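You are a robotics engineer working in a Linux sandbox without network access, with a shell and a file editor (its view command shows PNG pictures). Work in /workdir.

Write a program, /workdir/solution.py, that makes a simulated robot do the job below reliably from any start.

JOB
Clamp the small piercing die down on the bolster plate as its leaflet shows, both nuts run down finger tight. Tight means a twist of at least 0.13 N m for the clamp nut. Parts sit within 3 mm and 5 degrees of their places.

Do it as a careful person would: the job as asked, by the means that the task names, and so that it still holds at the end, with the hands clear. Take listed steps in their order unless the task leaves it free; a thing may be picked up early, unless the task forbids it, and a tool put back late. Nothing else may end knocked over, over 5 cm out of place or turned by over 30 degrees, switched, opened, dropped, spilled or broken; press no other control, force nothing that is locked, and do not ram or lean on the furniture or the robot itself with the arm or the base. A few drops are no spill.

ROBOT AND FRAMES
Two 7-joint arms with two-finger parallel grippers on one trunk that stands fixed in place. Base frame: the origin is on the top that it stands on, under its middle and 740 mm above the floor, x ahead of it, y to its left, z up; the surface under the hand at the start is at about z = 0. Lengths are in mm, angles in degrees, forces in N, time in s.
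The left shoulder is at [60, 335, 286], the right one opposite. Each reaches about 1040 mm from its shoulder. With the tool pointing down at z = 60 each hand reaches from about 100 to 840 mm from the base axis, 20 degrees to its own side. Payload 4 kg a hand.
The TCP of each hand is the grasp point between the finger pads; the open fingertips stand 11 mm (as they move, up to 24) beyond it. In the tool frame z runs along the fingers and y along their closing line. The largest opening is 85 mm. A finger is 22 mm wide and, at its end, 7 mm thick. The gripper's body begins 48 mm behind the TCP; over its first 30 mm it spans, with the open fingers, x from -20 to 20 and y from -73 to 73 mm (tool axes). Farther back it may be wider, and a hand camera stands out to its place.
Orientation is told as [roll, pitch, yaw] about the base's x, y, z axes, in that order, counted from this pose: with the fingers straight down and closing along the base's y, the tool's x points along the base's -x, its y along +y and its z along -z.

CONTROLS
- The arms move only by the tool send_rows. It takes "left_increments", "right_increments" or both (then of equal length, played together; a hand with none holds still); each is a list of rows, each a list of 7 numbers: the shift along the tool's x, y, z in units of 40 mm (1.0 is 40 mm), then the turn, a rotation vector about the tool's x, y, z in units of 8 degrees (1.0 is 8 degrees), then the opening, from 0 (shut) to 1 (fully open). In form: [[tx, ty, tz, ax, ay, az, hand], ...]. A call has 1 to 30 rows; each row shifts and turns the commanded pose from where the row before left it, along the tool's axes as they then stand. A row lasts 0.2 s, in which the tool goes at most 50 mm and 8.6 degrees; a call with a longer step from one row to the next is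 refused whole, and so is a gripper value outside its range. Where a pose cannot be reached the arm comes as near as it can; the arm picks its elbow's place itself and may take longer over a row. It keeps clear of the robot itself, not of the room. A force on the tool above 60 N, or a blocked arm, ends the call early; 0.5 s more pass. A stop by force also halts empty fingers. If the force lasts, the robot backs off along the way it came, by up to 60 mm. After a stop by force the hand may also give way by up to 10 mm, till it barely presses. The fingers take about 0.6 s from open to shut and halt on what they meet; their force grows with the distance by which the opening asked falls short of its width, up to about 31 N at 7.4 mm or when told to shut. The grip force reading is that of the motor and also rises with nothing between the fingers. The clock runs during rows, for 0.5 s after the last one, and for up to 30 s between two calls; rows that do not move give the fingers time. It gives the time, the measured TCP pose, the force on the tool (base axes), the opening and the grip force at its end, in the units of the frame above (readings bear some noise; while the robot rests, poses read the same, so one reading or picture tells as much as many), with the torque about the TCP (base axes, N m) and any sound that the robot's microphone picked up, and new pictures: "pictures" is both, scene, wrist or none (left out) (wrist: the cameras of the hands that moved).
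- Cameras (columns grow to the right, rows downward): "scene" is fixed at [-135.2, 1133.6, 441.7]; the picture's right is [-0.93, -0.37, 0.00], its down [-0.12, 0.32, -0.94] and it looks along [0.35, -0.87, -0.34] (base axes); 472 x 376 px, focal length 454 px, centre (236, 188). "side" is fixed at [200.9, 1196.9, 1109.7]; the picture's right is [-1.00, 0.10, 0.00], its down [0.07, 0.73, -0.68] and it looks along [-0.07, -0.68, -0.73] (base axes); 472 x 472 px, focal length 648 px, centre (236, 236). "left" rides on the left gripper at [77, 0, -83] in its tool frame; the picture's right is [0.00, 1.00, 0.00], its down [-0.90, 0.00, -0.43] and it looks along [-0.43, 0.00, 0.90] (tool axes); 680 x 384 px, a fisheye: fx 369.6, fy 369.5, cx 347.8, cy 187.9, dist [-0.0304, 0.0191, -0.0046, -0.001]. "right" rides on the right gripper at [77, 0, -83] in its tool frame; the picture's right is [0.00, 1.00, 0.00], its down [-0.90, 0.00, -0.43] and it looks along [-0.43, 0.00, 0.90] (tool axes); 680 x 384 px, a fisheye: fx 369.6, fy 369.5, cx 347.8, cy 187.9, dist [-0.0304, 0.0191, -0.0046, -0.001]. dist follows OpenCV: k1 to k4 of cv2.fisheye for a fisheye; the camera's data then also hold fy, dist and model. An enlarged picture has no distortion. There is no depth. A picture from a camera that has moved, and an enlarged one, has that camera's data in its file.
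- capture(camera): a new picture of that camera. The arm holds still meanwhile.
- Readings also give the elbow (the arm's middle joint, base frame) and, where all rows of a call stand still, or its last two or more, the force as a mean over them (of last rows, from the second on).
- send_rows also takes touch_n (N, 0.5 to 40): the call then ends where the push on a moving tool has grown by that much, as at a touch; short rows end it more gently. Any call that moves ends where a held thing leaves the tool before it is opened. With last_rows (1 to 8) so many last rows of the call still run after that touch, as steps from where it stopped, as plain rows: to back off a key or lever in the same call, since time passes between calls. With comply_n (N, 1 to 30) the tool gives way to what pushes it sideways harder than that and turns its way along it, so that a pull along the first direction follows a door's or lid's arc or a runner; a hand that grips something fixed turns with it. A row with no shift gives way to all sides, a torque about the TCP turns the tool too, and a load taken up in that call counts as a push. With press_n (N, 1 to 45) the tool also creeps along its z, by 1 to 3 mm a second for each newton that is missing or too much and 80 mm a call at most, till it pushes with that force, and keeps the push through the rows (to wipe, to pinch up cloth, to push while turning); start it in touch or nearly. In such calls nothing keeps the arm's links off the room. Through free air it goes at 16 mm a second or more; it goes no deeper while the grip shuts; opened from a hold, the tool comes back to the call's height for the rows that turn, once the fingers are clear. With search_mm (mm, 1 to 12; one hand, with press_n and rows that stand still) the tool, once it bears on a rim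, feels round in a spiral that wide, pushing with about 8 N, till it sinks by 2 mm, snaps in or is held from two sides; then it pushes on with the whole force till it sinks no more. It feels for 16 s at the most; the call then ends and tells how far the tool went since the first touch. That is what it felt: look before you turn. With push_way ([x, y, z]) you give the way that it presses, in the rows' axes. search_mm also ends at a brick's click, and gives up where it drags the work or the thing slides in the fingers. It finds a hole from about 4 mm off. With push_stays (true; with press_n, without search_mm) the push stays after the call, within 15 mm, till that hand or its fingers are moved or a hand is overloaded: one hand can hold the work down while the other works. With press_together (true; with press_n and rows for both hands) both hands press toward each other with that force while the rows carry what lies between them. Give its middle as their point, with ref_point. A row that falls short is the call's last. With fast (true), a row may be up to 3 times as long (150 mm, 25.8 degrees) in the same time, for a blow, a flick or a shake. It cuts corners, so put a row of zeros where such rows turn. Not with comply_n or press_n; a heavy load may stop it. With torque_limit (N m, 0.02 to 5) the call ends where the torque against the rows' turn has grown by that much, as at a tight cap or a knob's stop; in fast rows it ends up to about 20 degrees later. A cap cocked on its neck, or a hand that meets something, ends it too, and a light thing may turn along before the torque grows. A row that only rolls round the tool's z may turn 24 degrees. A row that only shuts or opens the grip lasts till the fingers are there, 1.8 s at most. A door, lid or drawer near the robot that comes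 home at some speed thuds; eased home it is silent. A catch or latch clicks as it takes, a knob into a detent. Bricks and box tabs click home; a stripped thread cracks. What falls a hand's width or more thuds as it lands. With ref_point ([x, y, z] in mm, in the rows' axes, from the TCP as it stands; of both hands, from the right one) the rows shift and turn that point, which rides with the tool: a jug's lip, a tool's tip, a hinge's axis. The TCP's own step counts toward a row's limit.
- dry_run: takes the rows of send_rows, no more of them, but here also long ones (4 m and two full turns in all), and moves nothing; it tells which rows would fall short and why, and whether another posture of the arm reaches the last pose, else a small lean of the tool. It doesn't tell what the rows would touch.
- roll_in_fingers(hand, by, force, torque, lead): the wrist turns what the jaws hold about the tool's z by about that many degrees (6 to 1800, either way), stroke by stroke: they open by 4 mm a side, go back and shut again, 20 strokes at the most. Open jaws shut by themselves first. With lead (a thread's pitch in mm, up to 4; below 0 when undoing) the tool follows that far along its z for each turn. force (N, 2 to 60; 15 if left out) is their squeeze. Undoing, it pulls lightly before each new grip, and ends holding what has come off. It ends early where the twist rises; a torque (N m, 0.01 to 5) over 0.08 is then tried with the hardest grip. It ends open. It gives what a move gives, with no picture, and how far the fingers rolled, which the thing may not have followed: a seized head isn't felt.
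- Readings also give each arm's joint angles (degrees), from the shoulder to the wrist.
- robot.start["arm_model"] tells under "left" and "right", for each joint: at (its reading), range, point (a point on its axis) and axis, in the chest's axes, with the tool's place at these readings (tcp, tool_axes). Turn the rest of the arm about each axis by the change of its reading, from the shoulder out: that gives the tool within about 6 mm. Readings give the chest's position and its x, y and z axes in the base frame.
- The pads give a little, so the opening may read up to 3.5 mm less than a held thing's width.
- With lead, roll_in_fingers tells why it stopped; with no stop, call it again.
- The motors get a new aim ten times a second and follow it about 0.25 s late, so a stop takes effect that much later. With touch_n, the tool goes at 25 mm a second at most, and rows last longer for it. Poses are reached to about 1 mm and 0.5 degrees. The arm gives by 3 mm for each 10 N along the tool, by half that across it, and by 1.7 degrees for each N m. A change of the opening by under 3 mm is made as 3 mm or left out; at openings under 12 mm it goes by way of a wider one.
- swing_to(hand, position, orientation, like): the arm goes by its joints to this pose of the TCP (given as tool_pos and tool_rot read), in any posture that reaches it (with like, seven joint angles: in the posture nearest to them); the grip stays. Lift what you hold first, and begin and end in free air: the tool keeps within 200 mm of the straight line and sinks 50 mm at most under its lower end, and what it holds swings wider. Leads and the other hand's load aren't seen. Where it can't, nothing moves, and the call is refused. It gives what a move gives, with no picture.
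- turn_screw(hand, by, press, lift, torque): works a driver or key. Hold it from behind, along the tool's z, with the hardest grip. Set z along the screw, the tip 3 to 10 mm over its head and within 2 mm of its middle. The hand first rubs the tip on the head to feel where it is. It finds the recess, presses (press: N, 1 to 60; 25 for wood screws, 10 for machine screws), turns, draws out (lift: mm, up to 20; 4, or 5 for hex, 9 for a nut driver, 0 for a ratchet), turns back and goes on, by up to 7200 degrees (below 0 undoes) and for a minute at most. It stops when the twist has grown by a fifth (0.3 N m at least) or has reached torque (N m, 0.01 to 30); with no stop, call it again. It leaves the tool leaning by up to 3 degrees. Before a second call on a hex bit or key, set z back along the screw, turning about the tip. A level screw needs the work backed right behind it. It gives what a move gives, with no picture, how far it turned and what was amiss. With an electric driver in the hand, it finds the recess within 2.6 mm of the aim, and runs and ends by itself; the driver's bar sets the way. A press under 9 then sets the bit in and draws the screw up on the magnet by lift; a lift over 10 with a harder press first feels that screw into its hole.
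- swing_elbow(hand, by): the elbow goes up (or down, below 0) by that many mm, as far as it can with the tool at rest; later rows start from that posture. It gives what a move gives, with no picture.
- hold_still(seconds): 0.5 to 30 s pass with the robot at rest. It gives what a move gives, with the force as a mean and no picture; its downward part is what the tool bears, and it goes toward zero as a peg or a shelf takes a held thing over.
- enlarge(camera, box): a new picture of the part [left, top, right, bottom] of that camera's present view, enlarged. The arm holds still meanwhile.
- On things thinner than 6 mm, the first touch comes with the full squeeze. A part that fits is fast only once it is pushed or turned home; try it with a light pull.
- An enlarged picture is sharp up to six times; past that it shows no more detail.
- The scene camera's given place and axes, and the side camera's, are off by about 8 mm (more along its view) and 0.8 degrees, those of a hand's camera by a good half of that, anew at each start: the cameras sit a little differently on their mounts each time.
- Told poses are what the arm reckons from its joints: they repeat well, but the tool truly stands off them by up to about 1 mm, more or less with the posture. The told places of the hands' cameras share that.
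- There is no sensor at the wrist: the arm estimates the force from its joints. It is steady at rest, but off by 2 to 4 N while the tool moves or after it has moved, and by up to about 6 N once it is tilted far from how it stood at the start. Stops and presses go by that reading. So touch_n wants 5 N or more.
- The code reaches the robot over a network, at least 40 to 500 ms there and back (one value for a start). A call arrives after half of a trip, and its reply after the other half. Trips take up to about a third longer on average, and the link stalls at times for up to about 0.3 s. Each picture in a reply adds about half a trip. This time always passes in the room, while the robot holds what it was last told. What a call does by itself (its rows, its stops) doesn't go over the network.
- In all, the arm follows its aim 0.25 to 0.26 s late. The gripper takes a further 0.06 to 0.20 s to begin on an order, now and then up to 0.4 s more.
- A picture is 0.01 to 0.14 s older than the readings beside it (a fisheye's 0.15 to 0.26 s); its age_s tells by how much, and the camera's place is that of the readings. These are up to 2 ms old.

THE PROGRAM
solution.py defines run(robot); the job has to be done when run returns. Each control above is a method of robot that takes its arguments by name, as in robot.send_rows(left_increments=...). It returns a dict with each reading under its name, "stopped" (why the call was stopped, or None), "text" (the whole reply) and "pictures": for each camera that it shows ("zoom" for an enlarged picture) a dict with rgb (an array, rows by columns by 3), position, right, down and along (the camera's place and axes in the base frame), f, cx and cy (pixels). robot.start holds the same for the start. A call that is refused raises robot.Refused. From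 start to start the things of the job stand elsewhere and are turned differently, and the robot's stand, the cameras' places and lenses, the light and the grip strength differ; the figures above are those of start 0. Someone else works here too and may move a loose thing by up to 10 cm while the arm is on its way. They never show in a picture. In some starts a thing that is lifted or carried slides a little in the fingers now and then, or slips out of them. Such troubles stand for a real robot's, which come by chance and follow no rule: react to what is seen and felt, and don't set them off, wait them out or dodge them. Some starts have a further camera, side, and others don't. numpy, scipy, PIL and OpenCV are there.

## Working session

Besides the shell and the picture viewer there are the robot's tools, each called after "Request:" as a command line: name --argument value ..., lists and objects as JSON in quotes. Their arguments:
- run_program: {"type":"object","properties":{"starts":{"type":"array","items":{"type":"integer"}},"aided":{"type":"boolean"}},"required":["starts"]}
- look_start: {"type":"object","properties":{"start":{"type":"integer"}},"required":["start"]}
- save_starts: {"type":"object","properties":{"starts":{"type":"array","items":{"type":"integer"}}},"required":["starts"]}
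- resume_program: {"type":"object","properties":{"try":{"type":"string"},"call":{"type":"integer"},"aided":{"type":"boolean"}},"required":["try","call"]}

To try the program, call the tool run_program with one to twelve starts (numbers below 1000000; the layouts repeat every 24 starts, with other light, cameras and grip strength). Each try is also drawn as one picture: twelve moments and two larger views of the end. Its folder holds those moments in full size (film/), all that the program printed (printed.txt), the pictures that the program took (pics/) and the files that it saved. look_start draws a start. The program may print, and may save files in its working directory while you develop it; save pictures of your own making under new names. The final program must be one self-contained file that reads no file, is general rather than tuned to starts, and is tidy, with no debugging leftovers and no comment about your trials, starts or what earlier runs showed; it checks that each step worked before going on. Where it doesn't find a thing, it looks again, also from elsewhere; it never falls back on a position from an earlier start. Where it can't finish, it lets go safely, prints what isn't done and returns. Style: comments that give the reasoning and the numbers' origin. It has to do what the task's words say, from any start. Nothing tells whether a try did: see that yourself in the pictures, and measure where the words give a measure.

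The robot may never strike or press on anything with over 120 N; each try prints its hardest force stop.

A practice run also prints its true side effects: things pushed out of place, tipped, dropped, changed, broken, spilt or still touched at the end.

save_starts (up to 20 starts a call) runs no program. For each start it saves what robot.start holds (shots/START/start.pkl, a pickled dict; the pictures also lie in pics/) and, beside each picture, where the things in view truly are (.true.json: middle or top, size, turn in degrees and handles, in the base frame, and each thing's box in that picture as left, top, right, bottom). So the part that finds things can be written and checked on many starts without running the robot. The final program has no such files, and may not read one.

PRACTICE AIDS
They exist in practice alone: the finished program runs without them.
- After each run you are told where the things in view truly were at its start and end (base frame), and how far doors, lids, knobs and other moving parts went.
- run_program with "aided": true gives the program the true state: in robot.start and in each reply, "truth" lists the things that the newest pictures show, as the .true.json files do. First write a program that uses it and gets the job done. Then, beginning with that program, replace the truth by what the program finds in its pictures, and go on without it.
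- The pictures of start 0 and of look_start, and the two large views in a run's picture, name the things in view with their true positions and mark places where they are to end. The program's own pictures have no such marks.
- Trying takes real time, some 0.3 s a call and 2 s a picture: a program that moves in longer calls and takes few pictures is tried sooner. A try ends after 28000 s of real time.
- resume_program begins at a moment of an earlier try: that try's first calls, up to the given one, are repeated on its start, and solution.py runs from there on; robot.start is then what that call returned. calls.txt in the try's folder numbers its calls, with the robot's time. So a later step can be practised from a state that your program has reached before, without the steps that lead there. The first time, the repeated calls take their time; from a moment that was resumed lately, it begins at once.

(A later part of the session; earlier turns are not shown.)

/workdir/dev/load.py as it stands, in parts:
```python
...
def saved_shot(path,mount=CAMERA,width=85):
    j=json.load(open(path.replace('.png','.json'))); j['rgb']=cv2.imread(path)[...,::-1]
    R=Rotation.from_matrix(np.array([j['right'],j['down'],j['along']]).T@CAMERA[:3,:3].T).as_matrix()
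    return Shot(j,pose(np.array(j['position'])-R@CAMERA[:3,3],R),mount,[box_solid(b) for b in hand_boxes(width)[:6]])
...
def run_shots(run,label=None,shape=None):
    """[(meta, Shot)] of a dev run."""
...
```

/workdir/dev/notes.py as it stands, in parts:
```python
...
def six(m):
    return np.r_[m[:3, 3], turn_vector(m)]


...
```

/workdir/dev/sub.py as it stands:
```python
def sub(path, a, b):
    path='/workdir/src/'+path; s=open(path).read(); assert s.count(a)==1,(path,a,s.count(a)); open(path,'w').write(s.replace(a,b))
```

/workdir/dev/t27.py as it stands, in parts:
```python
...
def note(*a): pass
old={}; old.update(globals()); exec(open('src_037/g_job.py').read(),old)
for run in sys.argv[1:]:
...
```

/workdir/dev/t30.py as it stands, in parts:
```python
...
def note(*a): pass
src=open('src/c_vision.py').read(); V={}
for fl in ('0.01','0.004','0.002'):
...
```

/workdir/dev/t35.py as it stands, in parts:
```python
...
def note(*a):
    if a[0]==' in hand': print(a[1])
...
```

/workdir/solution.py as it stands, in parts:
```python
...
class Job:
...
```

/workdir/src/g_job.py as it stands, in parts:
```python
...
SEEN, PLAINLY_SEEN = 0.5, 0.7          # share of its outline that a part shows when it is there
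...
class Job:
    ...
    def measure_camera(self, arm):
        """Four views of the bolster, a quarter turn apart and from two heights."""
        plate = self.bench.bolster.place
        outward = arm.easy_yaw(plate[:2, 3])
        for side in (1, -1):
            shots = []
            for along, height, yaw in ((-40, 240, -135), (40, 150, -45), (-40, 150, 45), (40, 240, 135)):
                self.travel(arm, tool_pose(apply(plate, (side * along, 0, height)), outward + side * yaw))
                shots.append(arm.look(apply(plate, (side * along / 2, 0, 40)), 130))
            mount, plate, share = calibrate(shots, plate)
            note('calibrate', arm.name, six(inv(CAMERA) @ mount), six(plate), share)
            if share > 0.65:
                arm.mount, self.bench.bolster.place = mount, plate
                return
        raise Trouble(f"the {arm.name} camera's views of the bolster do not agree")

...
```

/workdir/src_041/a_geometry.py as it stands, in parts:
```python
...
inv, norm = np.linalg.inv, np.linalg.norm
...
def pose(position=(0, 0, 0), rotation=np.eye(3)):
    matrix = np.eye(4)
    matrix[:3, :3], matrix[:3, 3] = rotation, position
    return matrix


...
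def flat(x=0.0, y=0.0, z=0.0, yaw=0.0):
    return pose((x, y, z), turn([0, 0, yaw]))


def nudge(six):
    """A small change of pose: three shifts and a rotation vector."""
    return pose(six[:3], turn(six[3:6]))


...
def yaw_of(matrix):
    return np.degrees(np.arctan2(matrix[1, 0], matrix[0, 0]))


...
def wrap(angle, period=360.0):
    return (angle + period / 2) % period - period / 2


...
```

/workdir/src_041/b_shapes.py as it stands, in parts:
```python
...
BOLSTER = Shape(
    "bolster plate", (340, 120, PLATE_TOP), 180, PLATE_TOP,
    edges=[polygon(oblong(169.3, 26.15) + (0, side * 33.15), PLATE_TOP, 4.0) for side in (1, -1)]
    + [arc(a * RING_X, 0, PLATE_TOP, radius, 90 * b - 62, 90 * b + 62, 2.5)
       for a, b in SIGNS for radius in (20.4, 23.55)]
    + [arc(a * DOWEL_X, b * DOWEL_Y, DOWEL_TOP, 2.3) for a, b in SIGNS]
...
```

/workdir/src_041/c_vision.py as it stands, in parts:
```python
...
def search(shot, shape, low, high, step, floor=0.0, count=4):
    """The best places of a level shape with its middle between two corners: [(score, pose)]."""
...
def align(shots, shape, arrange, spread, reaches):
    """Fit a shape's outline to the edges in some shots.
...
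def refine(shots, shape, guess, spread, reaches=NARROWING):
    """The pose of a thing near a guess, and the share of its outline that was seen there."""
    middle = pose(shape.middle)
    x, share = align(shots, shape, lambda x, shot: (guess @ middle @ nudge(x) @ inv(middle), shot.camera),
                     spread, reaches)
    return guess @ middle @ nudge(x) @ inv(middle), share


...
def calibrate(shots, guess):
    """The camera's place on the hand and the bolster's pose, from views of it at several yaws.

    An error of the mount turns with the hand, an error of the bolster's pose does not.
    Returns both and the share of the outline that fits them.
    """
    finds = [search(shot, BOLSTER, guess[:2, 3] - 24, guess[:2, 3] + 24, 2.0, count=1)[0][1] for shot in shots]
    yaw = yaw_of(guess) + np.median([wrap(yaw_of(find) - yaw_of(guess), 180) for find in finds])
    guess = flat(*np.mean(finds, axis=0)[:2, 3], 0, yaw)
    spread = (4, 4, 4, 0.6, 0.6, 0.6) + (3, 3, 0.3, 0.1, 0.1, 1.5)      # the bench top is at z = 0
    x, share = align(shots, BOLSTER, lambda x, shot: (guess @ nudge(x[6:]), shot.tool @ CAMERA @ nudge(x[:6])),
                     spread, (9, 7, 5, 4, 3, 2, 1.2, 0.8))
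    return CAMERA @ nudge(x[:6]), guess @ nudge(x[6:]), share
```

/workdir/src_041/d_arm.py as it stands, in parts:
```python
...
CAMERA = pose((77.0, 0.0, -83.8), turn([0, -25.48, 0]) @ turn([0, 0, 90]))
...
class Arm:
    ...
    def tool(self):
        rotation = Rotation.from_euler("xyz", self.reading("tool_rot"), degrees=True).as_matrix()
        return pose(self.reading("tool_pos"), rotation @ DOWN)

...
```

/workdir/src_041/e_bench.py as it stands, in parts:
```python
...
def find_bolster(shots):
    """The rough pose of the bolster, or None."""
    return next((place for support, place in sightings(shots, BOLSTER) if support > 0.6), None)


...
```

```bash
cd /workdir && python3 - <<'EOF'
exec(open('dev/sub.py').read())
sub('c_vision.py','''    finds = [search(shot, BOLSTER, guess[:2, 3] - 24, guess[:2, 3] + 24, 2.0, count=1)[0][1] for shot in shots]
    yaw = yaw_of(guess) + np.median([wrap(yaw_of(find) - yaw_of(guess), 180) for find in finds])
    guess = flat(*np.mean(finds, axis=0)[:2, 3], 0, yaw)
    spread = (4, 4, 4, 0.6, 0.6, 0.6) + (3, 3, 0.3, 0.1, 0.1, 1.5)      # the bench top is at z = 0
    x, share = align(shots, BOLSTER, lambda x, shot: (guess @ nudge(x[6:]), shot.tool @ CAMERA @ nudge(x[:6])),
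                     spread, (9, 7, 5, 4, 3, 2, 1.2, 0.8))
    return CAMERA @ nudge(x[:6]), guess @ nudge(x[6:]), share
''','''    finds = [search(shot, BOLSTER, guess[:2, 3] - 40, guess[:2, 3] + 40, 2.0, count=1)[0][1] for shot in shots]
    yaw = yaw_of(guess) + np.median([wrap(yaw_of(find) - yaw_of(guess), 180) for find in finds])
    guess = flat(*np.mean(finds, axis=0)[:2, 3], 0, yaw)
    # A camera that sits aside on the hand sees the bolster as far to the other side, at each yaw.
    aside = np.mean([(guess - find)[:3, 3] @ shot.tool[:3, :3] for shot, find in zip(shots, finds)], axis=0)
    spread = (4, 4, 4, 0.6, 0.6, 0.6) + (3, 3, 0.3, 0.1, 0.1, 1.5)      # the bench top is at z = 0

    def fit_from(mount):
        x, share = align(shots, BOLSTER, lambda x, shot: (guess @ nudge(x[6:]), shot.tool @ mount @ nudge(x[:6])),
                         spread, (9, 7, 5, 4, 3, 2, 1.2, 0.8))
        return mount @ nudge(x[:6]), guess @ nudge(x[6:]), share

    # Each of these starts lies a little nearer to or farther from the bolster.
    return max((fit_from(pose(aside) @ CAMERA @ flat(z=depth)) for depth in (0, 7, -7)), key=lambda fit: fit[2])
''')
EOF
cat > dev/t43.py <<'EOF'
exec(open('dev/load.py').read())
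import sys
rng=np.random.default_rng(int(sys.argv[1]))
runs=sorted(glob.glob('runs/04[01]_start*'))[int(sys.argv[1])::2]
for run in runs:
    F=sorted(glob.glob(run+'/pics/*zoom.png'))[:14]; S=[saved_shot(f) for f in F]
    g=find_bolster(S[:3])
    for k in (3,10):
        sh=S[k:k+4]
        if len(sh)<4 or [round(s.tool[2,3],-1) for s in sh]!=[240,150,150,240]: continue
        t=time.time(); m0,p0,s0=calibrate(sh,g); t=time.time()-t
        out=[]
        for trial in range(2):
            want=np.r_[rng.normal(0,6,3),rng.normal(0,.6,3)]     # total mount error to be simulated
            E=m0@inv(CAMERA@nudge(want))                          # tool' = tool @ E
            sh2=[copy.copy(s) for s in sh]
            for s in sh2: s.tool=s.tool@E
            gg=pose(np.r_[rng.normal(0,9,2),0])@p0
            m,p,s1=calibrate(sh2,gg); err=six(inv(m0)@E@m)
            bad=s1<s0-0.05 or norm(err[:3])>1.2
            out.append(f"{'BAD ' if bad else ''}{want[:3].round(0)} {s1:.2f} {norm(err[:3]):.1f}")
        print(run[-3:],k,f'{s0:.2f}',six(inv(CAMERA)@m0).round(1),f'{t:.0f}s |',' | '.join(out),flush=True)
EOF
(python3 dev/t43.py 0 > /tmp/a0.txt 2>&1 &) ; timeout 570 python3 dev/t43.py 1 > /tmp/a1.txt 2>&1; cat /tmp/a0.txt /tmp/a1.txt
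```

```text
200 3 0.87 [-2.3 -5.1  2.2  0.2 -0.1 -0.2] 5s | [ 1. -1.  4.] 0.87 0.0 | [-4. -8. -4.] 0.87 0.1
200 10 0.84 [-3.7 -4.2  2.6  0.2  0.3 -0.3] 5s | [-3. -2.  2.] 0.84 0.1 | [ 5.  1. -4.] 0.85 0.1
202 3 0.73 [ 2.8  2.9  9.8  0.3 -0.2  0.5] 4s | [-1.  3.  1.] 0.74 0.1 | [-8.  9.  8.] 0.72 1.0
202 10 0.81 [-0.3 -0.9  5.2  0.2  0.4 -0.5] 4s | [11.  8.  2.] 0.81 0.2 | [ 3.  4. -7.] 0.82 0.1
204 3 0.78 [-6.6 -0.6 -4.5  0.2  0.   0.1] 5s | [ 2. -2. 10.] 0.75 0.4 | [ 6. -4. 11.] 0.76 0.7
204 10 0.86 [ 3.5 -1.   4.1 -0.2 -0.3  0.2] 5s | [ 1. -4. -2.] 0.87 0.1 | [-5. 10. -2.] 0.87 0.2
206 3 0.78 [ 0.7  3.4  1.6  0.1  0.7 -0.1] 5s | [ 1. -4. -8.] 0.79 0.1 | [ 5. -8. -4.] 0.80 0.2
206 10 0.85 [-3.4  1.7 -5.7  0.1 -0.3 -0.2] 4s | [-0.  1.  4.] 0.84 0.2 | [5. 5. 0.] 0.85 0.1
208 3 0.87 [-1.3  3.8 -5.4  0.3 -0.5 -0.3] 4s | [-3. -6. -6.] 0.88 0.2 | [  8.   7. -14.] 0.88 0.2
208 10 0.89 [-0.5  0.5  0.4  0.  -0.3  0.1] 3s | [  2.  -2. -11.] 0.89 0.1 | [-5. -3. -0.] 0.89 0.1
210 3 0.89 [-4.5 -2.1 -8.4  0.3 -0.1 -0.3] 3s | [ 3. -2. -3.] 0.88 0.1 | [10.  6.  6.] 0.88 0.1
210 10 0.85 [-2.  -7.2  1.7  0.  -0.5  0.2] 3s | [ -9.   6. -12.] 0.87 0.1 | [-3.  3. -3.] 0.86 0.2
212 3 0.88 [-0.5 -2.1 -3.4 -0.2  0.1  0. ] 3s | [ 7. -0. -2.] 0.88 0.1 | [ -4.  -4. -10.] 0.89 0.2
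212 10 0.85 [ 2.  -3.   9.6 -0.4 -0.5  0.3] 3s | [-3.  8.  1.] 0.87 0.2 | [-0. -3. -5.] 0.87 0.3
214 3 0.88 [-0.6 -1.   5.1 -0.1  0.  -0.3] 5s | [-3.  8.  6.] 0.88 0.0 | [ 7. 10. -8.] 0.89 0.1
214 10 0.88 [ 0.4  3.  -2.4  0.2 -0.2 -0.6] 5s | [ 8. -2.  5.] 0.87 0.1 | [-2. -7.  1.] 0.88 0.0
216 3 0.86 [ 8.3 -0.4  5.1 -0.1  0.1  0.2] 4s | [-4.  1. -5.] 0.88 0.2 | [-0.  5. -4.] 0.87 0.1
218 3 0.87 [ 0.   3.9  1.1 -0.1  0.   0.3] 3s | [-5. -8. -6.] 0.87 0.1 | [ 3. -2. -1.] 0.86 0.1
218 10 0.87 [ 2.8  1.8  1.8  0.5 -0.4  0.1] 4s | [-4.  4. -7.] 0.87 0.2 | [-2.  2. -8.] 0.89 0.2
220 3 0.90 [-3.9 -0.3  3.5  0.3  0.4  0.4] 5s | [ 2. -0. -1.] 0.90 0.1 | [ 7. -7.  6.] 0.89 0.1
220 10 0.87 [-0.9 -3.1  3.   0.2 -0.  -0.1] 3s | [ 2. -3. -7.] 0.87 0.1 | [ 0. -2.  2.] 0.87 0.1
222 3 0.89 [ 3.4 -0.2  2.1  0.7 -0.1 -0.1] 4s | [ 2. -6.  7.] 0.88 0.2 | [-1. -9. -1.] 0.89 0.1
222 10 0.88 [ 3.4  1.7  5.7  0.  -0.2  0.2] 3s | [-2. -5.  9.] 0.88 0.0 | [-8. 12.  6.] 0.88 0.1
201 3 0.85 [-3.4  0.4  1.7 -0.6 -0.3  0.2] 4s | [2. 5. 2.] 0.85 0.1 | [2. 2. 0.] 0.85 0.1
201 10 0.83 [-1.6  1.4  3.1 -0.1 -0.1 -0.7] 4s | [ 0. -2. -5.] 0.84 0.0 | [-16. -11.  -1.] 0.83 0.1
203 3 0.91 [ 1.1  2.  -0.6  0.1 -0.2  0.3] 5s | [-2. 12.  4.] 0.90 0.1 | [-7. -4. -0.] 0.90 0.1
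203 10 0.88 [ 1.8 -4.8  0.6  0.8  0.1 -0.2] 4s | [4. 5. 2.] 0.88 0.1 | [ 5. -0. -7.] 0.88 0.1
205 3 0.84 [ 0.8  2.9 -5.4 -0.4  0.  -0.6] 5s | [ 1. -3.  1.] 0.84 0.1 | [-5.  5.  2.] 0.83 0.1
205 10 0.85 [-1.4  0.9  1.4 -0.  -0.2 -0.3] 5s | [  5.   1. -10.] 0.86 0.2 | [3. 3. 5.] 0.84 0.0
207 3 0.89 [-2.1  1.1 -6.7  0.3 -0.2  0.2] 4s | [-1.  0. -9.] 0.89 0.1 | [ 7.  2. -5.] 0.88 0.1
207 10 0.87 [-0.6 -1.2  3.3 -0.5 -0.3 -0.1] 5s | [-1.  5.  0.] 0.88 0.0 | [  9.  -9. -15.] 0.89 0.1
209 3 0.86 [ 0.8  4.9  0.8  0.6 -0.3  0.3] 5s | [-5. -3. -2.] 0.86 0.0 | [-2. -6.  0.] 0.86 0.1
209 10 0.75 [ 3.2  0.8 -4.4  0.1 -0.3 -0.1] 4s | [ 3. -3. -1.] 0.74 0.1 | [-6. -5. -2.] 0.73 0.2
211 3 0.82 [ 0.1 -1.6  1.6  0.3 -0.1  0.3] 3s | [ 5. -1. -4.] 0.83 0.0 | [-4. -1. -0.] 0.82 0.1
211 10 0.88 [ 1.9 -4.4 -2.7  0.3 -0.2 -0.2] 3s | [-3. -7.  4.] 0.87 0.0 | [ 5. -7. -5.] 0.87 0.1
213 3 0.89 [ 1.   0.  -8.  -0.4 -0.1 -0.1] 5s | [  6. -16.   0.] 0.88 0.2 | [11. 12. -6.] 0.88 0.1
213 10 0.81 [ 1.8 -2.9  0.1  0.3  0.2 -0.1] 4s | [-6. -2.  3.] 0.81 0.1 | [-3. -1. -2.] 0.82 0.1
215 3 0.91 [-0.1 -0.8 -3.4  0.3 -0.  -0.2] 5s | [-4. -3. -8.] 0.92 0.0 | [ -2. -12.   3.] 0.91 0.1
215 10 0.86 [-2.   5.1 -2.  -0.  -0.1  0. ] 5s | [ 1. -1.  1.] 0.86 0.1 | [-2.  2. -2.] 0.86 0.1
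217 3 0.87 [-0.8 -2.2  3.6  0.3  0.   0. ] 5s | [-5.  0.  3.] 0.87 0.0 | [ 0. -8.  0.] 0.87 0.1
217 10 0.89 [ 1.  -0.8  7.7  0.1  0.2 -0.3] 5s | [-15.  19.  -4.] 0.89 0.1 | [ 5. -3. -2.] 0.90 0.0
219 3 0.86 [-2.2  4.3 10.4 -0.   0.5  0.3] 5s | [-8. -1. -5.] 0.87 0.1 | [-5.  4. 11.] 0.86 0.1
219 10 0.88 [ -1.3  -0.5 -11.5   0.   -0.2  -0.3] 3s | [ 1. -2.  9.] 0.87 0.2 | [-4. -5. -2.] 0.87 0.1
221 3 0.85 [ 4.4 -3.6  2.2  1.   0.2 -0.4] 4s | [-0. -4. -5.] 0.86 0.1 | [-3.  6.  7.] 0.84 0.1
221 10 0.87 [-1.1  7.7 -7.8 -0.2 -0.   0.1] 3s | [  3.  10. -14.] 0.87 0.0 | [1. 4. 0.] 0.86 0.1
223 3 0.83 [ 0.5 -1.5  1.3  0.3 -0.3  0. ] 4s | [5. 2. 5.] 0.83 0.1 | [ 4.  6. -4.] 0.84 0.1
223 10 0.89 [-1.8 -0.5  1.6  0.1  0.6 -0.8] 3s | [ 3.  4. 13.] 0.86 0.4 | [ 3.  6. -4.] 0.89 0.1
```

```bash
cd /workdir && python3 - <<'EOF'
exec(open('dev/sub.py').read())
sub('g_job.py','''        for side in (1, -1):
            shots = []
            for along, height, yaw in''','''        # A true fit finds over 0.7 of the outline unless the light is poor, and a false one about 0.3.
        for side, least in ((1, PLAINLY_SEEN), (-1, SEEN)):
            shots = []
            for along, height, yaw in''')
sub('g_job.py','''            if share > 0.65:
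''','''            if share > least:
''')
EOF
cat dev/mkresume.py dev/build.sh dev/faults.py; cat dev/sum.py
```

```text
# dev/mkresume.py RUN nmounted active [nsteps] -> /tmp/tail.py : goes on with the job from a moment of RUN
import sys,re,pickle,numpy as np
sys.path.insert(0,'/workdir'); import lay
run=sys.argv[1]; s=int(run.split('start')[1])%24; cal=[]
import os
for l in open(f'/workdir/runs/{run}/'+('notes.txt' if os.path.exists(f'/workdir/runs/{run}/notes.txt') else 'printed.txt')):
    if l.startswith('calibrate'): v=re.findall(r'\[(.*?)\]',l); cal.append([[float(x) for x in w.split()] for w in v[:2]])
m=pickle.load(open(f'/workdir/shots/{s}/start.pkl','rb'))['arm_model']
m={a:{k:np.array(v).tolist() for k,v in d.items() if k in('at','point','axis','tool_axes')} for a,d in m.items() if a in ('left','right')}
t=[t for t in lay.things(s) if t['name']=='clamping leaflet'][0]
open('/tmp/tail.py','w').write(f'''
def run(robot):
    robot.start['pictures']={{n:robot.capture(camera=n)['pictures'][n] for n in ('left','right')}}
    robot.start['arm_model']={m}
    job=Job(robot); b=job.bench; cal={cal[-2:]}
    for arm,(m,p) in zip(job.arms,cal):
        arm.mount=CAMERA@nudge(np.array(m)); arm.opening=arm.width
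    b.bolster=Thing(BOLSTER,nudge(np.array(cal[1][1]))); b.leaflet=flat({t['centre'][0]},{t['centre'][1]},0,{t['yaw']}+90)@flat(-95,-1.5)
    b.others=[Thing(BLANK,flat(cal[1][1][0]-15,cal[1][1][1]-475,0,90))]
    b.mounted={{n:Thing(s[0],b.bolster.place@s[1]) for n,s in enumerate(STEPS[:{sys.argv[2]}])}}; job.planner.active=job.arms[{sys.argv[3]}]
    job.free_hand()
    job.to_do=lambda: [n for n in range(min(11,{sys.argv[2]}+{sys.argv[4] if len(sys.argv)>4 else 99})) if n not in b.mounted]
    job.mount_all(); note('END',final_truth(job))
    print('The die is clamped (resumed)')
''')
#!/bin/bash
# dev build: with notes.  'final' strips the note() lines.
cd /workdir
if [ "$1" == final ]; then cat src/[a-z]_*.py | grep -v '^ *note(' > solution.py; else cat src/[a-z]_*.py dev/notes.py "$@" > solution.py; fi


# dev only: lets parts fall, to exercise the recovery
RNG, CHANCE = [None], 0.45
_put = Job.put


def faulty_put(self, arm, place, posts=0.0, short=0.0):
    if RNG[0] is None:
        RNG[0] = np.random.default_rng(int(abs(self.robot.start['left_tool_pos'][0] * 10) + self.arms[0].mount[0, 3] * 1000))
    rng, load = RNG[0], arm.load
    if self.bench.bolster.covers(place[:3, 3]) and rng.random() < CHANCE * (0.4 if load.shape is DIE else 1):
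        kind = rng.choice(['lift', 'tilt', 'tilt', 'carry', 'hover'])
        start = arm.aim
        if kind in ('lift', 'tilt'):
            arm.move(raised(start, 50))
            if kind == 'tilt':
                middle = pose(apply(arm.aim @ load.held, load.shape.middle))
                goal = middle @ pose(rotation=turn(arm.aim[:3, 1] * 25 * np.sign(-arm.aim[2, 0] + 1e-3) * -1)) @ inv(middle) @ arm.aim
                if self.planner.room(arm, goal, hand_boxes(arm.width), self.bench.spheres(without=load.thing), 0)[0] > 3:
                    arm.move(goal)
        else:
            self.rise(arm)
            goal = raised(place, CARRY - place[2, 3]) @ inv(load.held)
            if kind == 'carry':
                route = self.planner.route(arm, goal)
                path = [s for a, b in zip([arm.aim] + route, route) for s in arm.steps(a, b, 10.0)]
                self.travel(arm, path[int(rng.random() * len(path))])
            else:
                self.travel(arm, goal)
                arm.move(raised(place, max(posts, short) + 4 + 10 * rng.random()) @ inv(load.held))
        note('FAULT', kind, load.shape.name, arm.tool[:3, 3])
        arm.set_opening(arm.width + 8)
    return _put(self, arm, place, posts, short)


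Job.put = faulty_put
import sys,glob,re
# short summary of runs: dev/sum.py 025
for d in sorted(glob.glob(f'/workdir/runs/{sys.argv[1]}_start*'),key=lambda d:int(d.split('start')[-1])):
    L=open(d+'/notes.txt').read().split('\n')+open(d+'/printed.txt').read().split('\n')[-3:]
    print('==',d.split('/')[-1], len([l for l in L if l.startswith(' held')]),'lifts')
    for i,l in enumerate(L):
        if l.startswith(('TROUBLE','FAULT','END','Giving',' slid','Not done','The die','Traceback',' pushed',' two views')) or 'Error' in l: print('  ',i,l[:330])
        m=re.match(r'( held| plate| check \D+| nut) ?([\d.]+) ',l)
        if m and float(m[2])<0.62: print('   low',i,l[:120])
        if l.startswith(' in hand'):
            v=re.findall(r'\[(.*?)\]',l); sh=max(map(float,v[0].split(','))); x=list(map(float,v[1].split()))
            if sh<0.62 or max(map(abs,x[:3]))>1.5 or max(map(abs,x[3:]))>2: print('  ',i,l[:120])
```

```bash
cd /workdir && cat > dev/blind.py <<'EOF'


# dev only: the nut is "not seen" now and then, to exercise the recovery
_see, COUNT = Job.see_nut, [0]
_roll, TIGHT = Job.roll, [0]


def roll_(self, arm, by):
    tight = _roll(self, arm, by)
    TIGHT[0] += tight
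    return tight


def see_(self, arm, seat):
    COUNT[0] += 1
    if COUNT[0] == 2 or TIGHT[0] == 3:
        TIGHT[0] += TIGHT[0] == 3
        note('FAULT', 'blind')
        return None
    return _see(self, arm, seat)


Job.see_nut, Job.roll = see_, roll_
EOF
dev/build.sh dev/blind.py && python3 -c "import ast;ast.parse(open('solution.py').read())"
```

```text
(no output)
```

Request:
run_program --starts '[216,222]' --aided true

```text
start 216: the program ran to its end; ended at 1439 s after 721 calls; force stops 0; side effects: none; picture: runs/042_start216/film.png
truly, at the start (base frame, mm): piercing die middle [87.0, 561.0, 15.0], turned -152.0 degrees; riser block middle [189.0, 314.0, 13.0], turned 8.0 degrees; heel block middle [359.0, 481.0, 19.0], turned -98.0 degrees; hairpin strap middle [145.0, 46.0, 6.0], turned 27.0 degrees; clamp washer middle [321.0, -31.0, 15.0], turned -85.0 degrees; riser block middle [253.0, 499.0, 13.0], turned 97.0 degrees; heel block middle [389.0, 327.0, 19.0], turned 101.0 degrees; hairpin strap middle [456.0, -64.0, 6.0], turned -84.0 degrees; clamp washer middle [325.0, -85.0, 15.0], turned -85.0 degrees; clamp nut middle [414.0, 34.0, 9.0], turned -34.0 degrees; clamp nut middle [184.0, 220.0, 9.0], turned -13.0 degrees; washer rest middle [323.0, -58.0, 6.0], turned -85.0 degrees; clamping leaflet middle [554.0, 252.0, 133.0], turned -87.0 degrees; trial blank middle [281.0, -255.0, 40.0], turned -90.0 degrees; blank stand middle [296.0, -255.0, 20.0], turned -90.0 degrees; side gauge middle [459.0, -240.0, 4.0], turned 0.0 degrees
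truly, at the end (base frame, mm): piercing die middle [296.0, 221.0, 65.0], turned 90.0 degrees; riser block middle [296.0, 256.0, 37.0], turned 90.0 degrees; heel block middle [296.0, 360.0, 43.0], turned -158.0 degrees; hairpin strap middle [296.0, 119.0, 68.0], turned -90.0 degrees; clamp washer middle [295.0, 302.0, 77.0], turned 67.0 degrees; riser block middle [296.0, 184.0, 37.0], turned -90.0 degrees; heel block middle [297.0, 79.0, 43.0], turned -19.0 degrees; hairpin strap middle [296.0, 322.0, 68.0], turned 90.0 degrees; clamp washer middle [296.0, 138.0, 77.0], turned 0.0 degrees; clamp nut middle [296.0, 302.0, 89.0], turned -165.0 degrees; clamp nut middle [296.0, 138.0, 89.0], turned 44.0 degrees; die leaflet middle [580.0, -530.0, 133.0], turned -90.0 degrees; die insert middle [176.0, -745.0, 7.0], turned 90.0 degrees; trial blank middle [281.0, -255.0, 40.0], turned -90.0 degrees; die insert middle [176.0, -315.0, 7.0], turned -90.0 degrees; stripper bar middle [311.0, -790.0, 5.0], turned 0.0 degrees
Trying again: the clamp nut is not seen on its stud.
Trying again: the clamp nut is not seen on its stud.
The die is clamped: all parts are at their places and both nuts are tight.

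start 222: the program ran to its end; ended at 1580 s after 726 calls; force stops 0; side effects: none; picture: runs/042_start222/film.png
truly, at the start (base frame, mm): piercing die middle [178.0, 421.0, 15.0], turned 134.0 degrees; riser block middle [180.0, 274.0, 13.0], turned 93.0 degrees; heel block middle [544.0, 440.0, 19.0], turned -146.0 degrees; hairpin strap middle [455.0, 64.0, 6.0], turned -90.0 degrees; clamp washer middle [219.0, -27.0, 15.0], turned -54.0 degrees; riser block middle [300.0, 369.0, 13.0], turned -66.0 degrees; heel block middle [309.0, 448.0, 19.0], turned -52.0 degrees; hairpin strap middle [537.0, -119.0, 6.0], turned 94.0 degrees; clamp washer middle [250.0, -71.0, 15.0], turned -54.0 degrees; clamp nut middle [224.0, 114.0, 9.0], turned 134.0 degrees; clamp nut middle [436.0, -131.0, 9.0], turned 147.0 degrees; washer rest middle [234.0, -49.0, 6.0], turned -54.0 degrees; clamping leaflet middle [617.0, 178.0, 133.0], turned -91.0 degrees
truly, at the end (base frame, mm): piercing die middle [347.0, 170.0, 65.0], turned 90.0 degrees; riser block middle [346.0, 206.0, 37.0], turned 90.0 degrees; heel block middle [346.0, 310.0, 43.0], turned 30.0 degrees; hairpin strap middle [346.0, 272.0, 68.0], turned 90.0 degrees; clamp washer middle [345.0, 88.0, 77.0], turned 38.0 degrees; riser block middle [346.0, 134.0, 37.0], turned -90.0 degrees; heel block middle [346.0, 29.0, 43.0], turned 69.0 degrees; hairpin strap middle [346.0, 66.0, 68.0], turned -90.0 degrees; clamp washer middle [346.0, 252.0, 77.0], turned 39.0 degrees; clamp nut middle [346.0, 88.0, 89.0], turned -82.0 degrees; clamp nut middle [346.0, 252.0, 89.0], turned -136.0 degrees; die insert middle [226.0, -365.0, 7.0], turned -90.0 degrees; trial blank middle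 [331.0, -305.0, 40.0], turned -90.0 degrees; blank stand middle [346.0, -305.0, 20.0], turned -90.0 degrees; die insert middle [226.0, -285.0, 7.0], turned 90.0 degrees; die insert middle [226.0, -795.0, 7.0], turned 90.0 degrees
Trying again: the heel block has slipped out of the fingers.
Trying again: the clamp nut is not seen on its stud.
Trying again: the clamp nut is not seen on its stud.
The die is clamped: all parts are at their places and both nuts are tight.
```

```bash
cd /workdir && python3 dev/sum.py 042 | cut -c1-200; for s in 216 222; do grep -n -A60 'PLAN clamp nut' runs/042_start$s/notes.txt | grep -E 'nut |roll|FAULT|TROUBLE|held|put' | cut -c1-175; echo; done
```

```text
== 042_start216 13 lifts
   16  two views False [0.8, 0.8, 0.8, 0.8] [ 87.37 560.68   0.34   0.14   0.07  28.23]
140:PLAN clamp nut left transfer 0 0.46 19.0 0.0 0.0 0.0 [413.54  33.34  -0.  ] [296.08 301.63  79.97]
141-spot clamp nut False [np.float64(-2.773622061624792e-05)] [0.98, 0.43, 0.17] [0.96]
142-spot clamp nut True [np.float64(-2.773622061624792e-05)] [0.61, 0.37, 0.35] [0.55]
143:PLAN clamp nut left transfer 0 0.46 19.0 0.0 0.0 0.0 [413.25  33.61  -0.  ] [296.08 301.63  79.97]
146- held 0.99 [-0.04  0.18  0.18 -0.    0.   -0.02]
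149- put True -0.68 [-0.54  0.19 10.32 -0.16  0.1  -0.14] [-0.6 -1.3  1. ]
151- roll 360 360.0 None [295.8 302.  117.6] 29.2 [-1.4  0.  -0.2]
152- nut 0.98 [ 0.17 -0.43  9.12 -0.03  0.02 59.94]
153- roll 1800 930.0 None [295.6 301.8 115.7] 29.2 [-1.8 -1.7 -0.7]
154-FAULT blind
155-TROUBLE the clamp nut is not seen on its stud 907.0 [295.6 301.8 115.7] None [{'centre': [296.0, 302.0, 93.0], 'yaw': 0.0, 'tilt': 0, 'foot_top_z': [84.0, 102.0]}, {'centr
156- nut 0.97 [  0.38   1.3    3.7    0.02   0.03 -60.06]
165:PLAN clamp nut left transfer 0 0.9 19.0 0.0 0.0 0.0 [294.78 302.    83.67] [296.08 301.63  79.97]
166- nut 0.97 [  0.35   1.04   4.1    0.02   0.03 -59.96]
167:PLAN clamp nut left transfer 0 0.89 19.0 0.0 0.0 0.0 [295.04 301.97  84.07] [296.08 301.63  79.97]
170- held 0.97 [ 0.48  1.2   0.19 -0.    0.   -0.14]
171- roll 360 360.0 None [296.1 301.6 110.7] 29.2 [-0.8  0.  -0.4]
172- nut 0.98 [  0.26   0.02   2.78  -0.04   0.02 120.2 ]
173- roll 931 510.0 the twist at the wrist rose to the torque asked for [296.  301.9 109.8] 29.2 [-1.6 -1.5 -2.2]
174- nut 0.9 [  0.07  -0.34   0.82  -0.03   0.03 138.43]
175- roll 528 1.0 the twist at the wrist rose to the torque asked for [295.2 301.2 110.1] 29.2 [ 0.1 -0.7 -1.6]
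180:PLAN clamp nut right transfer 0 0.5 19.0 0.0 0.0 0.0 [183.49 219.29  -0.  ] [296.95 137.63  79.92]
181-spot clamp nut False [np.float64(-2.2848778741035858e-05)] [0.98, 0.43, 0.19] [0.99]
182-spot clamp nut True [np.float64(-2.2848778741035858e-05)] [0.55, 0.35, 0.33] [0.52]
183:PLAN clamp nut right transfer 0 0.0 19.0 0.0 0.0 0.0 [185.14 219.32   0.  ] [296.95 137.63  79.92]
186- held 0.97 [-0.36 -0.2   0.09 -0.    0.   -0.16]
189- put False -0.31 [-0.07  0.09 10.69 -0.04  0.11 -0.23] [ 0.4 -0.8  6.2]
191- roll 360 360.0 None [296.4 137.9 116.8] 29.2 [0.1 0.6 0.2]
192- nut 0.94 [ -0.14   0.82   9.35   0.02   0.03 -59.76]
193- roll 1800 950.0 None [296.5 137.2 115.6] 29.2 [-0.2  0.6  0.2]
194- nut 0.95 [ -0.26   0.93   5.32   0.02   0.03 -49.45]
195- roll 1453 836.0 the twist at the wrist rose to the torque asked for [296.6 137.8 111.5] 29.2 [0.1 1.3 0.2]
196-FAULT blind
197-TROUBLE the clamp nut is not seen on its stud 1334.8 [296.6 137.8 111.5] the twist at the wrist rose to the torque asked for [{'centre': [296.0, 302.0, 89.0], 'yaw': -165.
198- nut 0.96 [  0.5    0.49   0.96   0.01   0.03 -73.04]
203:PLAN clamp nut right transfer 0 0.0 19.0 0.0 0.0 0.0 [296.46 138.13  80.88] [296.95 137.63  79.92]
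204- nut 0.94 [ -0.69  -0.29   2.89   0.01   0.03 -72.85]
205:PLAN clamp nut right transfer 0 0.0 19.0 0.0 0.0 0.0 [297.24 136.94  82.81] [296.95 137.63  79.92]
208- held 0.95 [ 0.15  0.61 -1.07 -0.    0.   -0.09]
209- roll 360 1.0 the twist at the wrist rose to the torque asked for [297.3 136.8 111.3] 29.2 [-0.5  0.6 -0.1]
210- nut 0.92 [  0.09   0.81   0.04   0.01   0.03 -74.78]
211- roll 368 1.0 the twist at the wrist rose to the torque asked for [295.8 138.2 109.2] 29.2 [-0.3  1.   0.7]

150:PLAN clamp nut left transfer 0 0.0 19.0 0.0 0.0 0.0 [ 435.93 -131.15    0.  ] [345.36 251.04  79.87]
151-spot clamp nut False [np.float64(8.888169861442918e-05)] [0.97, 0.19, 0.18] [0.94]
152-spot clamp nut True [np.float64(8.888169861442918e-05)] [0.57, 0.37, 0.36] [0.57]
153:PLAN clamp nut left transfer 0 0.0 19.0 0.0 0.0 0.0 [ 435.51 -130.36    0.  ] [345.36 251.04  79.87]
156- held 0.99 [ 0.25  0.17  0.38  0.   -0.   -0.03]
159- put True 0.22 [-0.29 -0.39 11.22  0.12 -0.15  0.09] [1.3 0.3 1.7]
161- roll 360 360.0 None [344.7 252.9 117.1] 29.2 [ 0.1 -0.1  0.6]
162- nut 0.95 [  1.32   0.13   9.21   0.07  -0.06 -60.16]
163- roll 1800 950.0 None [345.4 253.1 114.8] 29.2 [ 0.4 -0.7  1.2]
164-FAULT blind
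165-TROUBLE the clamp nut is not seen on its stud 980.5 [345.4 253.1 114.8] None [{'centre': [224.0, 114.0, 9.0], 'yaw': 134.0, 'tilt': 0, 'foot_top_z': [0.0, 18.0]}, {'centre
166- nut 0.97 [  1.09  -0.59   4.9    0.07  -0.06 -50.37]
175:PLAN clamp nut left transfer 0 0.0 19.0 0.0 0.0 0.0 [345.94 252.14  84.77] [345.36 251.04  79.87]
176- nut 0.98 [  1.29  -0.05   4.51   0.07  -0.06 -50.24]
177:PLAN clamp nut left transfer 0 0.0 19.0 0.0 0.0 0.0 [345.4  252.34  84.38] [345.36 251.04  79.87]
180- held 0.92 [-0.88 -0.14 -0.05 -0.   -0.   -0.15]
181- roll 360 360.0 None [345.5 252.5 109.9] 29.2 [ 1.6 -1.1 -0.1]
182- nut 0.96 [  2.18   0.11   3.78   0.07  -0.06 -49.67]
183- roll 1137 476.0 the twist at the wrist rose to the torque asked for [346.  252.4 110.7] 29.2 [1.6 0.3 0.5]
184- nut 0.92 [  1.01   0.32   0.92   0.08  -0.05 -71.87]
185- roll 549 2.0 the twist at the wrist rose to the torque asked for [345.1 252.1 109.7] 29.2 [ 0.8  0.  -0.2]
190:PLAN clamp nut right transfer 0 0.5 19.0 0.0 0.0 0.0 [222.52 112.83   0.  ] [345.95  87.04  80.11]
191-spot clamp nut False [np.float64(5.5102317274347e-05)] [0.98, 0.27, 0.19] [0.97]
192-spot clamp nut True [np.float64(5.5102317274347e-05)] [0.56, 0.37, 0.35] [0.48]
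193:PLAN clamp nut right transfer 0 0.0 19.0 0.0 0.0 0.0 [223.35 112.91   0.  ] [345.95  87.04  80.11]
196- held 0.98 [ 0.21  0.12  0.24 -0.    0.    0.06]
199- put True -0.97 [ 0.96 -0.33 10.03 -0.12 -0.07  0.08] [1.8 2.8 2.8]
201- roll 360 360.0 None [345.5  87.5 116.6] 29.2 [2.2 0.3 0.6]
202- nut 0.92 [   0.45   -0.3     8.95   -0.02   -0.14 -179.51]
203- roll 1800 840.0 None [346.   87.6 114.6] 29.2 [0.9 0.6 1.2]
204- nut 0.94 [   0.4    -0.81    5.25   -0.02   -0.14 -179.81]
205- roll 1440 900.0 None [344.9  87.4 110.2] 29.2 [-0.1  3.2 -1. ]
206- nut 0.94 [   1.03   -0.87    1.6    -0.02   -0.14 -179.51]
207- roll 688 71.0 the twist at the wrist rose to the torque asked for [345.9  87.  110.5] 29.2 [-0.3  2.5 -1.4]
208-FAULT blind
209-TROUBLE the clamp nut is not seen on its stud 1467.8 [345.9  87.  110.5] the twist at the wrist rose to the torque asked for [{'centre': [346.0, 88.0, 89.0], 'yaw': -78.0,
210- nut 0.98 [  0.89  -0.15   1.7    0.08  -0.05 -77.96]
215:PLAN clamp nut right transfer 0 0.0 19.0 0.0 0.0 0.0 [346.1   87.94  81.81] [345.95  87.04  80.11]
216- nut 0.93 [  0.78   0.     1.1    0.08  -0.05 -77.84]
217:PLAN clamp nut right transfer 0 0.0 19.0 0.0 0.0 0.0 [345.94  87.83  81.2 ] [345.95  87.04  80.11]
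220- held 0.93 [-0.01  0.58 -0.43  0.    0.   -0.  ]
221- roll 360 2.0 the twist at the wrist rose to the torque asked for [345.5  88.  109.1] 29.2 [ 1.5  2.  -0.6]
222- nut 0.93 [  0.23  -0.34   0.74  -0.01   0.12 159.19]
223- roll 512 1.0 the twist at the wrist rose to the torque asked for [346.2  86.9 110.9] 29.2 [ 1.1  2.2 -0.5]
Traceback (most recent call last):
  File "/workdir/dev/sum.py", line 11, in <module>
    v=re.findall(r'\[(.*?)\]',l); sh=max(map(float,v[0].split(','))); x=list(map(float,v[1].split()))
                                     ~~~^^^^^^^^^^^^^^^^^^^^^^^^^^^^
ValueError: could not convert string to float: 'np.float64(0.89)'
```

```bash
cd /workdir && sed -i "s/^    for i,l in enumerate(L):/    L=[re.sub(r'np.float64\\\\((.*?)\\\\)',r'\\\\1',l) for l in L]\n    for i,l in enumerate(L):/" dev/sum.py && python3 dev/sum.py 042 | cut -c1-160; grep -E 'calibrate' runs/042_start222/notes.txt; grep -n -A13 'PLAN hairpin' runs/042_start222/notes.txt | grep -vE 'spot|down|grip' | sed -E 's/np.float64\(([^)]*)\)/\1/g' | cut -c1-150; grep 'check hairpin' runs/042_start222/notes.txt
```

```text
== 042_start216 13 lifts
   16  two views False [0.8, 0.8, 0.8, 0.8] [ 87.37 560.68   0.34   0.14   0.07  28.23]
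   153 FAULT blind
   154 TROUBLE the clamp nut is not seen on its stud 907.0 [295.6 301.8 115.7] None [{'centre': [296.0, 302.0, 93.0], 'yaw': 0.0, 'tilt': 0, 'foot_top_z': [84.0
   195 FAULT blind
   196 TROUBLE the clamp nut is not seen on its stud 1334.8 [296.6 137.8 111.5] the twist at the wrist rose to the torque asked for [{'centre': [296.0, 302.0, 8
   211 END [('block', 296, 184, 37, -90, 0), ('block', 296, 256, 37, 90, 0), ('block', 296, 360, 43, -158, 0), ('block', 297, 79, 43, -19, 0), ('die', 296, 221,
   214 The die is clamped: all parts are at their places and both nuts are tight.
== 042_start222 14 lifts
   35  in hand [0.86, 0.81, 0.81, 0.82, 0.07, 0.13, 0.11, 0.05, 0.14] [ 0.01 -0.03 -4.06  0.44  0.03  0.07] 68.0
   60 TROUBLE the heel block has slipped out of the fingers 382.5 [542.7 439.7 104. ] stopped in row 5 (left hand): the held thing left the tool; the commanded 
   63  two views False [0.94, 0.94, 0.92, 0.92] [541.76 439.54   0.27  -0.07  -0.04   0.01]
   64  two views True [0.25, 0.25, 0.22, 0.23] [556.4  446.95  -1.11  -2.72  -0.65  24.49]
   163 FAULT blind
   164 TROUBLE the clamp nut is not seen on its stud 980.5 [345.4 253.1 114.8] None [{'centre': [224.0, 114.0, 9.0], 'yaw': 134.0, 'tilt': 0, 'foot_top_z': [0.0
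   207 FAULT blind
   208 TROUBLE the clamp nut is not seen on its stud 1467.8 [345.9  87.  110.5] the twist at the wrist rose to the torque asked for [{'centre': [346.0, 88.0, 89
   223 END [('block', 346, 29, 43, 69, 0), ('block', 346, 134, 37, -90, 0), ('block', 346, 206, 37, 90, 0), ('block', 346, 310, 43, 30, 0), ('die', 347, 170, 65
   226 The die is clamped: all parts are at their places and both nuts are tight.
calibrate left [ 3.29 -0.64  2.18  0.63 -0.07 -0.1 ] [345.68 170.51   0.01   0.05  -0.08  90.04] 0.89
calibrate right [ 3.44  1.57  5.91  0.03 -0.17 -0.03] [345.7  168.93  -0.01  -0.09   0.04  90.21] 0.87
92:PLAN hairpin strap left transfer 0 0.0 34 0.0 0 0.0 [455.1   64.01   0.  ] [345.29 271.01  61.84]
94:PLAN hairpin strap left transfer 0 0.0 34 0.0 0 0.0 [454.14  64.59   0.  ] [345.29 271.01  61.84]
97- held 0.89 [ 0.85  0.1   0.47  0.    0.   -0.31]
98- in hand [0.89, 0.85, 0.77, 0.51, 0.46] [-0.09  0.05 -0.1  -0.01  0.36  0.05] 34.0
99- plate 0.86 [-0.04  1.06 -0.33] [-0.03 -0.04 -0.11]
100- put True 1.06 [-0.13  0.22  1.06  0.09  0.28  0.09] [ 0.5 -0.8 -0.5]
101- set [-0.09  0.02  0.86  0.09  0.18  0.09]
102- plate 0.88 [-0.05  0.93  0.14] [-0.03 -0.04 -0.13]
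103- check hairpin strap 0.92 [-0.26  0.09  0.   -0.    0.    0.2 ]
104:PLAN hairpin strap left transfer 0 0.45 34 0.0 0 0.0 [ 537.35 -118.65    0.  ] [346.03  67.02  62.14]
106:PLAN hairpin strap left transfer 0 0.45 34 0.0 0 0.0 [ 536.69 -118.85    0.  ] [346.03  67.02  62.14]
109- held 0.89 [ 0.09 -0.14  0.27 -0.    0.    0.08]
110- in hand [0.92, 0.87, 0.47, 0.47, 0.48] [-0.07  0.02  0.06  0.04  0.1  -0.02] 34.0
111- plate 0.82 [-0.24  0.1  -0.39] [ 0.03 -0.   -0.12]
112- put True 0.6 [ 0.24  0.16  0.6   0.15 -0.31  0.32] [ 0.5 -0.2 -0.7]
113- set [ 0.24  0.26  0.5   0.15 -0.31  0.32]
114- plate 0.82 [-0.18  1.35 -0.38] [ 0.01 -0.03 -0.11]
115- check hairpin strap 0.93 [1.97 0.08 0.   0.   0.   0.38]
116-PLAN clamp washer left transfer 0 1.94 32 0.0 0 7.5 [250.35 -72.07  12.  ] [345.36 251.03  73.87]
118-PLAN clamp washer left transfer 0 2.06 32 0.0 0 7.5 [218.52 -28.33  12.  ] [345.36 251.03  73.87]
 check hairpin strap 0.92 [-0.26  0.09  0.   -0.    0.    0.2 ]
 check hairpin strap 0.93 [1.97 0.08 0.   0.   0.   0.38]
 check hairpin strap 0.83 [-0.36 -0.24  0.    0.   -0.    0.22]
 check hairpin strap 0.8 [ 1.47  0.17  0.   -0.    0.    0.35]
 check hairpin strap 0.82 [-0.45 -0.13  0.    0.    0.    0.23]
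 check hairpin strap 0.88 [ 1.61 -0.11 -0.   -0.   -0.    0.52]
 check hairpin strap 0.82 [ 1.78  0.33  0.   -0.    0.    0.31]
 check hairpin strap 0.88 [ 1.38  0.2   0.   -0.   -0.    0.3 ]
```

```bash
cd /workdir && cat > dev/t44.py <<'EOF'
exec(open('dev/load.py').read())
def lowered(screens):
    out=[]
    for s in screens:
        s=s.copy()
        top=[k for k in range(len(s)) if s[k,2]>0.999]
        if top and abs(s[top[0],3]-62)<0.8 and len(s)==6: s[top[0],3]-=1.2      # die shoe
        out.append(s)
    return out
rows=[]
for run in sorted(glob.glob('runs/042_*'))+sorted(glob.glob('runs/039_*'))[:5]:
    for k,(m,s) in enumerate(run_shots(run[5:],['plate'])):
        p=m['place']; r=[]
        for scr in (s.screens,lowered(s.screens)):
            s.screens=scr; e=[]
            for d in (-1.5,1.5):
                seen,sh=refine([s],BOLSTER,p@flat(d),(1.5,1.5,1.0,.15,.15,.3),(4,3,2,1.2,.8)); e.append((inv(p)@seen)[0,3])
            r+=[(e[1]-e[0])/3,np.mean(e),sh]
        rows.append([k]+r)
    print(run,flush=True)
R=np.array(rows); np.save('/tmp/R2.npy',R)
for c in (1,4): print(np.percentile(R[:,c],[50,75,90,100]),(R[:,c]>.3).mean(), 'share',np.percentile(R[:,c+2],[0,10,50]))
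print(R[(R[:,1]>.25)|(R[:,4]>.25)|(abs(R[:,2]-R[:,5])>.5)])
EOF
time python3 dev/t44.py; sed -n '/^def hidden/,/^$/p' src/a_geometry.py; sed -n '/^def prism/,/^$/p' src/a_geometry.py
```

```text
runs/042_start216
runs/042_start222
runs/039_start100
runs/039_start101
runs/039_start103
runs/039_start110
runs/039_start112
[0.04 0.07 0.71 1.27] 0.12690355329949238 share [0.52 0.75 0.86]
[0.03 0.04 0.64 1.14] 0.116751269035533 share [0.51 0.75 0.86]
[[16.    0.92 -0.1   0.93  0.02 -0.06  0.84]
 [25.    0.89 -0.13  0.88  0.72  0.01  0.9 ]
 [29.    1.25  0.4   0.9   0.85  1.08  0.81]
 [ 5.    0.01  1.52  0.88  0.84  0.25  0.94]
 [ 6.    0.58  0.15  0.97  0.58  0.15  0.97]
 [ 8.    0.88 -0.29  0.82  0.9  -0.32  0.87]
 [12.    1.06  0.03  0.78  0.96  0.27  0.82]
 [13.    1.06 -0.12  0.83  0.94  0.16  0.86]
 [14.    1.    0.15  0.85  0.91  0.13  0.87]
 [15.    0.05  1.55  0.85  0.91  0.    0.86]
 [16.    1.14  0.24  0.68  1.14  0.24  0.68]
 [17.    0.94 -0.07  0.74  0.94 -0.05  0.75]
 [18.    1.11 -0.29  0.9   0.94 -0.05  0.91]
 [20.    1.21  0.1   0.83  0.96  0.38  0.86]
 [22.    0.05  1.71  0.82  0.95  0.09  0.88]
 [23.    0.9  -0.35  0.87  0.78 -0.16  0.89]
 [25.    1.27  0.17  0.88  1.14  0.23  0.86]
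 [28.    0.97  0.25  0.79  0.96  0.27  0.78]
 [ 4.    0.83 -0.02  0.78  0.83 -0.02  0.78]
 [ 5.    0.27 -0.29  0.94  0.02  0.08  0.94]
 [ 6.    0.55 -0.    0.95  0.55  0.    0.95]
 [10.    0.72 -0.38  0.85  0.96 -0.69  0.92]
 [11.    0.7  -0.53  0.98  0.03  0.49  0.99]
 [25.    0.87 -0.53  0.9   0.88 -0.57  0.82]
 [ 4.    0.36 -0.14  0.78  0.36 -0.14  0.78]
 [16.    0.85  0.2   0.84  0.05 -0.45  0.91]
 [17.    0.26 -0.32  0.91  0.01 -0.25  0.91]
 [10.    0.72 -0.64  0.9   0.04  0.34  0.91]
 [22.    1.23 -0.33  0.86  0.77 -0.89  0.97]
 [25.    0.62  0.45  0.77  0.04 -0.2   0.88]]
def hidden(points, eye, solids, margin):
    """Which points an eye cannot see for the solids, each grown by the margin."""
    blocked = np.zeros(len(points), bool)
    for solid in solids:
        room = solid[:, 3] + margin - points @ solid[:, :3].T
        rate = (eye - points) @ solid[:, :3].T
        share = room / np.where(abs(rate) < 1e-9, 1e-9, rate)
        enters = np.where(rate <= -1e-9, share, 0).max(axis=1)
        leaves = np.where(rate > -1e-9, share, 1).min(axis=1)
        blocked |= enters < leaves
    return blocked

def prism(corners, bottom, top, at=(0, 0)):
    """A convex upright solid as rows [nx, ny, nz, d]; inside, n . p <= d."""
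    corners = np.asarray(corners, float) + at
    side = np.roll(corners, -1, axis=0) - corners
    normals = side[:, ::-1] * [1, -1] / norm(side, axis=1)[:, None]
    walls = np.c_[normals, np.zeros(len(corners)), (normals * corners).sum(axis=1)]
    return np.vstack([walls, [0, 0, 1, top], [0, 0, -1, -bottom]])

real	1m10.948s
user	1m10.222s
sys	0m0.464s
```

```bash
cd /workdir && cat > /tmp/p.py <<'EOF'
import glob,re,numpy as np
A={'left':[],'right':[]}; D=[]
for f in sorted(glob.glob('runs/03[89]_*/notes.txt'))+sorted(glob.glob('runs/042_*/notes.txt')):
    cal={}; arm=None
    for l in open(f):
        l=re.sub(r'np.float64\((.*?)\)',r'\1',l)
        v=[np.array([float(x) for x in w.replace(',',' ').split()]) for w in re.findall(r'\[([-\d\s.,e]*?)\]',l)]
        if l.startswith('calibrate'): cal[l.split()[1]]=v[1][:3]
        m=re.match(r'PLAN .*?(left|right) ',l)
        if m: arm=m[1]
        if l.startswith(' plate') and arm: A[arm].append(np.r_[v[0],v[0]-(cal[arm]-cal['right'])])
    D.append(cal['left']-cal['right'])
np.set_printoptions(precision=2,suppress=True)
print('arm diff',np.array(D).std(0),abs(np.array(D)).max(0))
for a,v in A.items():
    v=np.array(v); print(a,len(v),'rms',np.sqrt((v**2).mean(0)),'max',abs(v).max(0))
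EOF
python3 /tmp/p.py
```

```text
arm diff [0.61 0.45 0.04] [1.55 1.58 0.1 ]
left 360 rms [0.68 0.56 0.42 0.43 0.35 0.42] max [2.17 2.   1.13 1.26 1.48 1.11]
right 182 rms [0.42 0.31 0.38 0.42 0.31 0.38] max [1.87 1.12 1.11 1.87 1.12 1.11]
```

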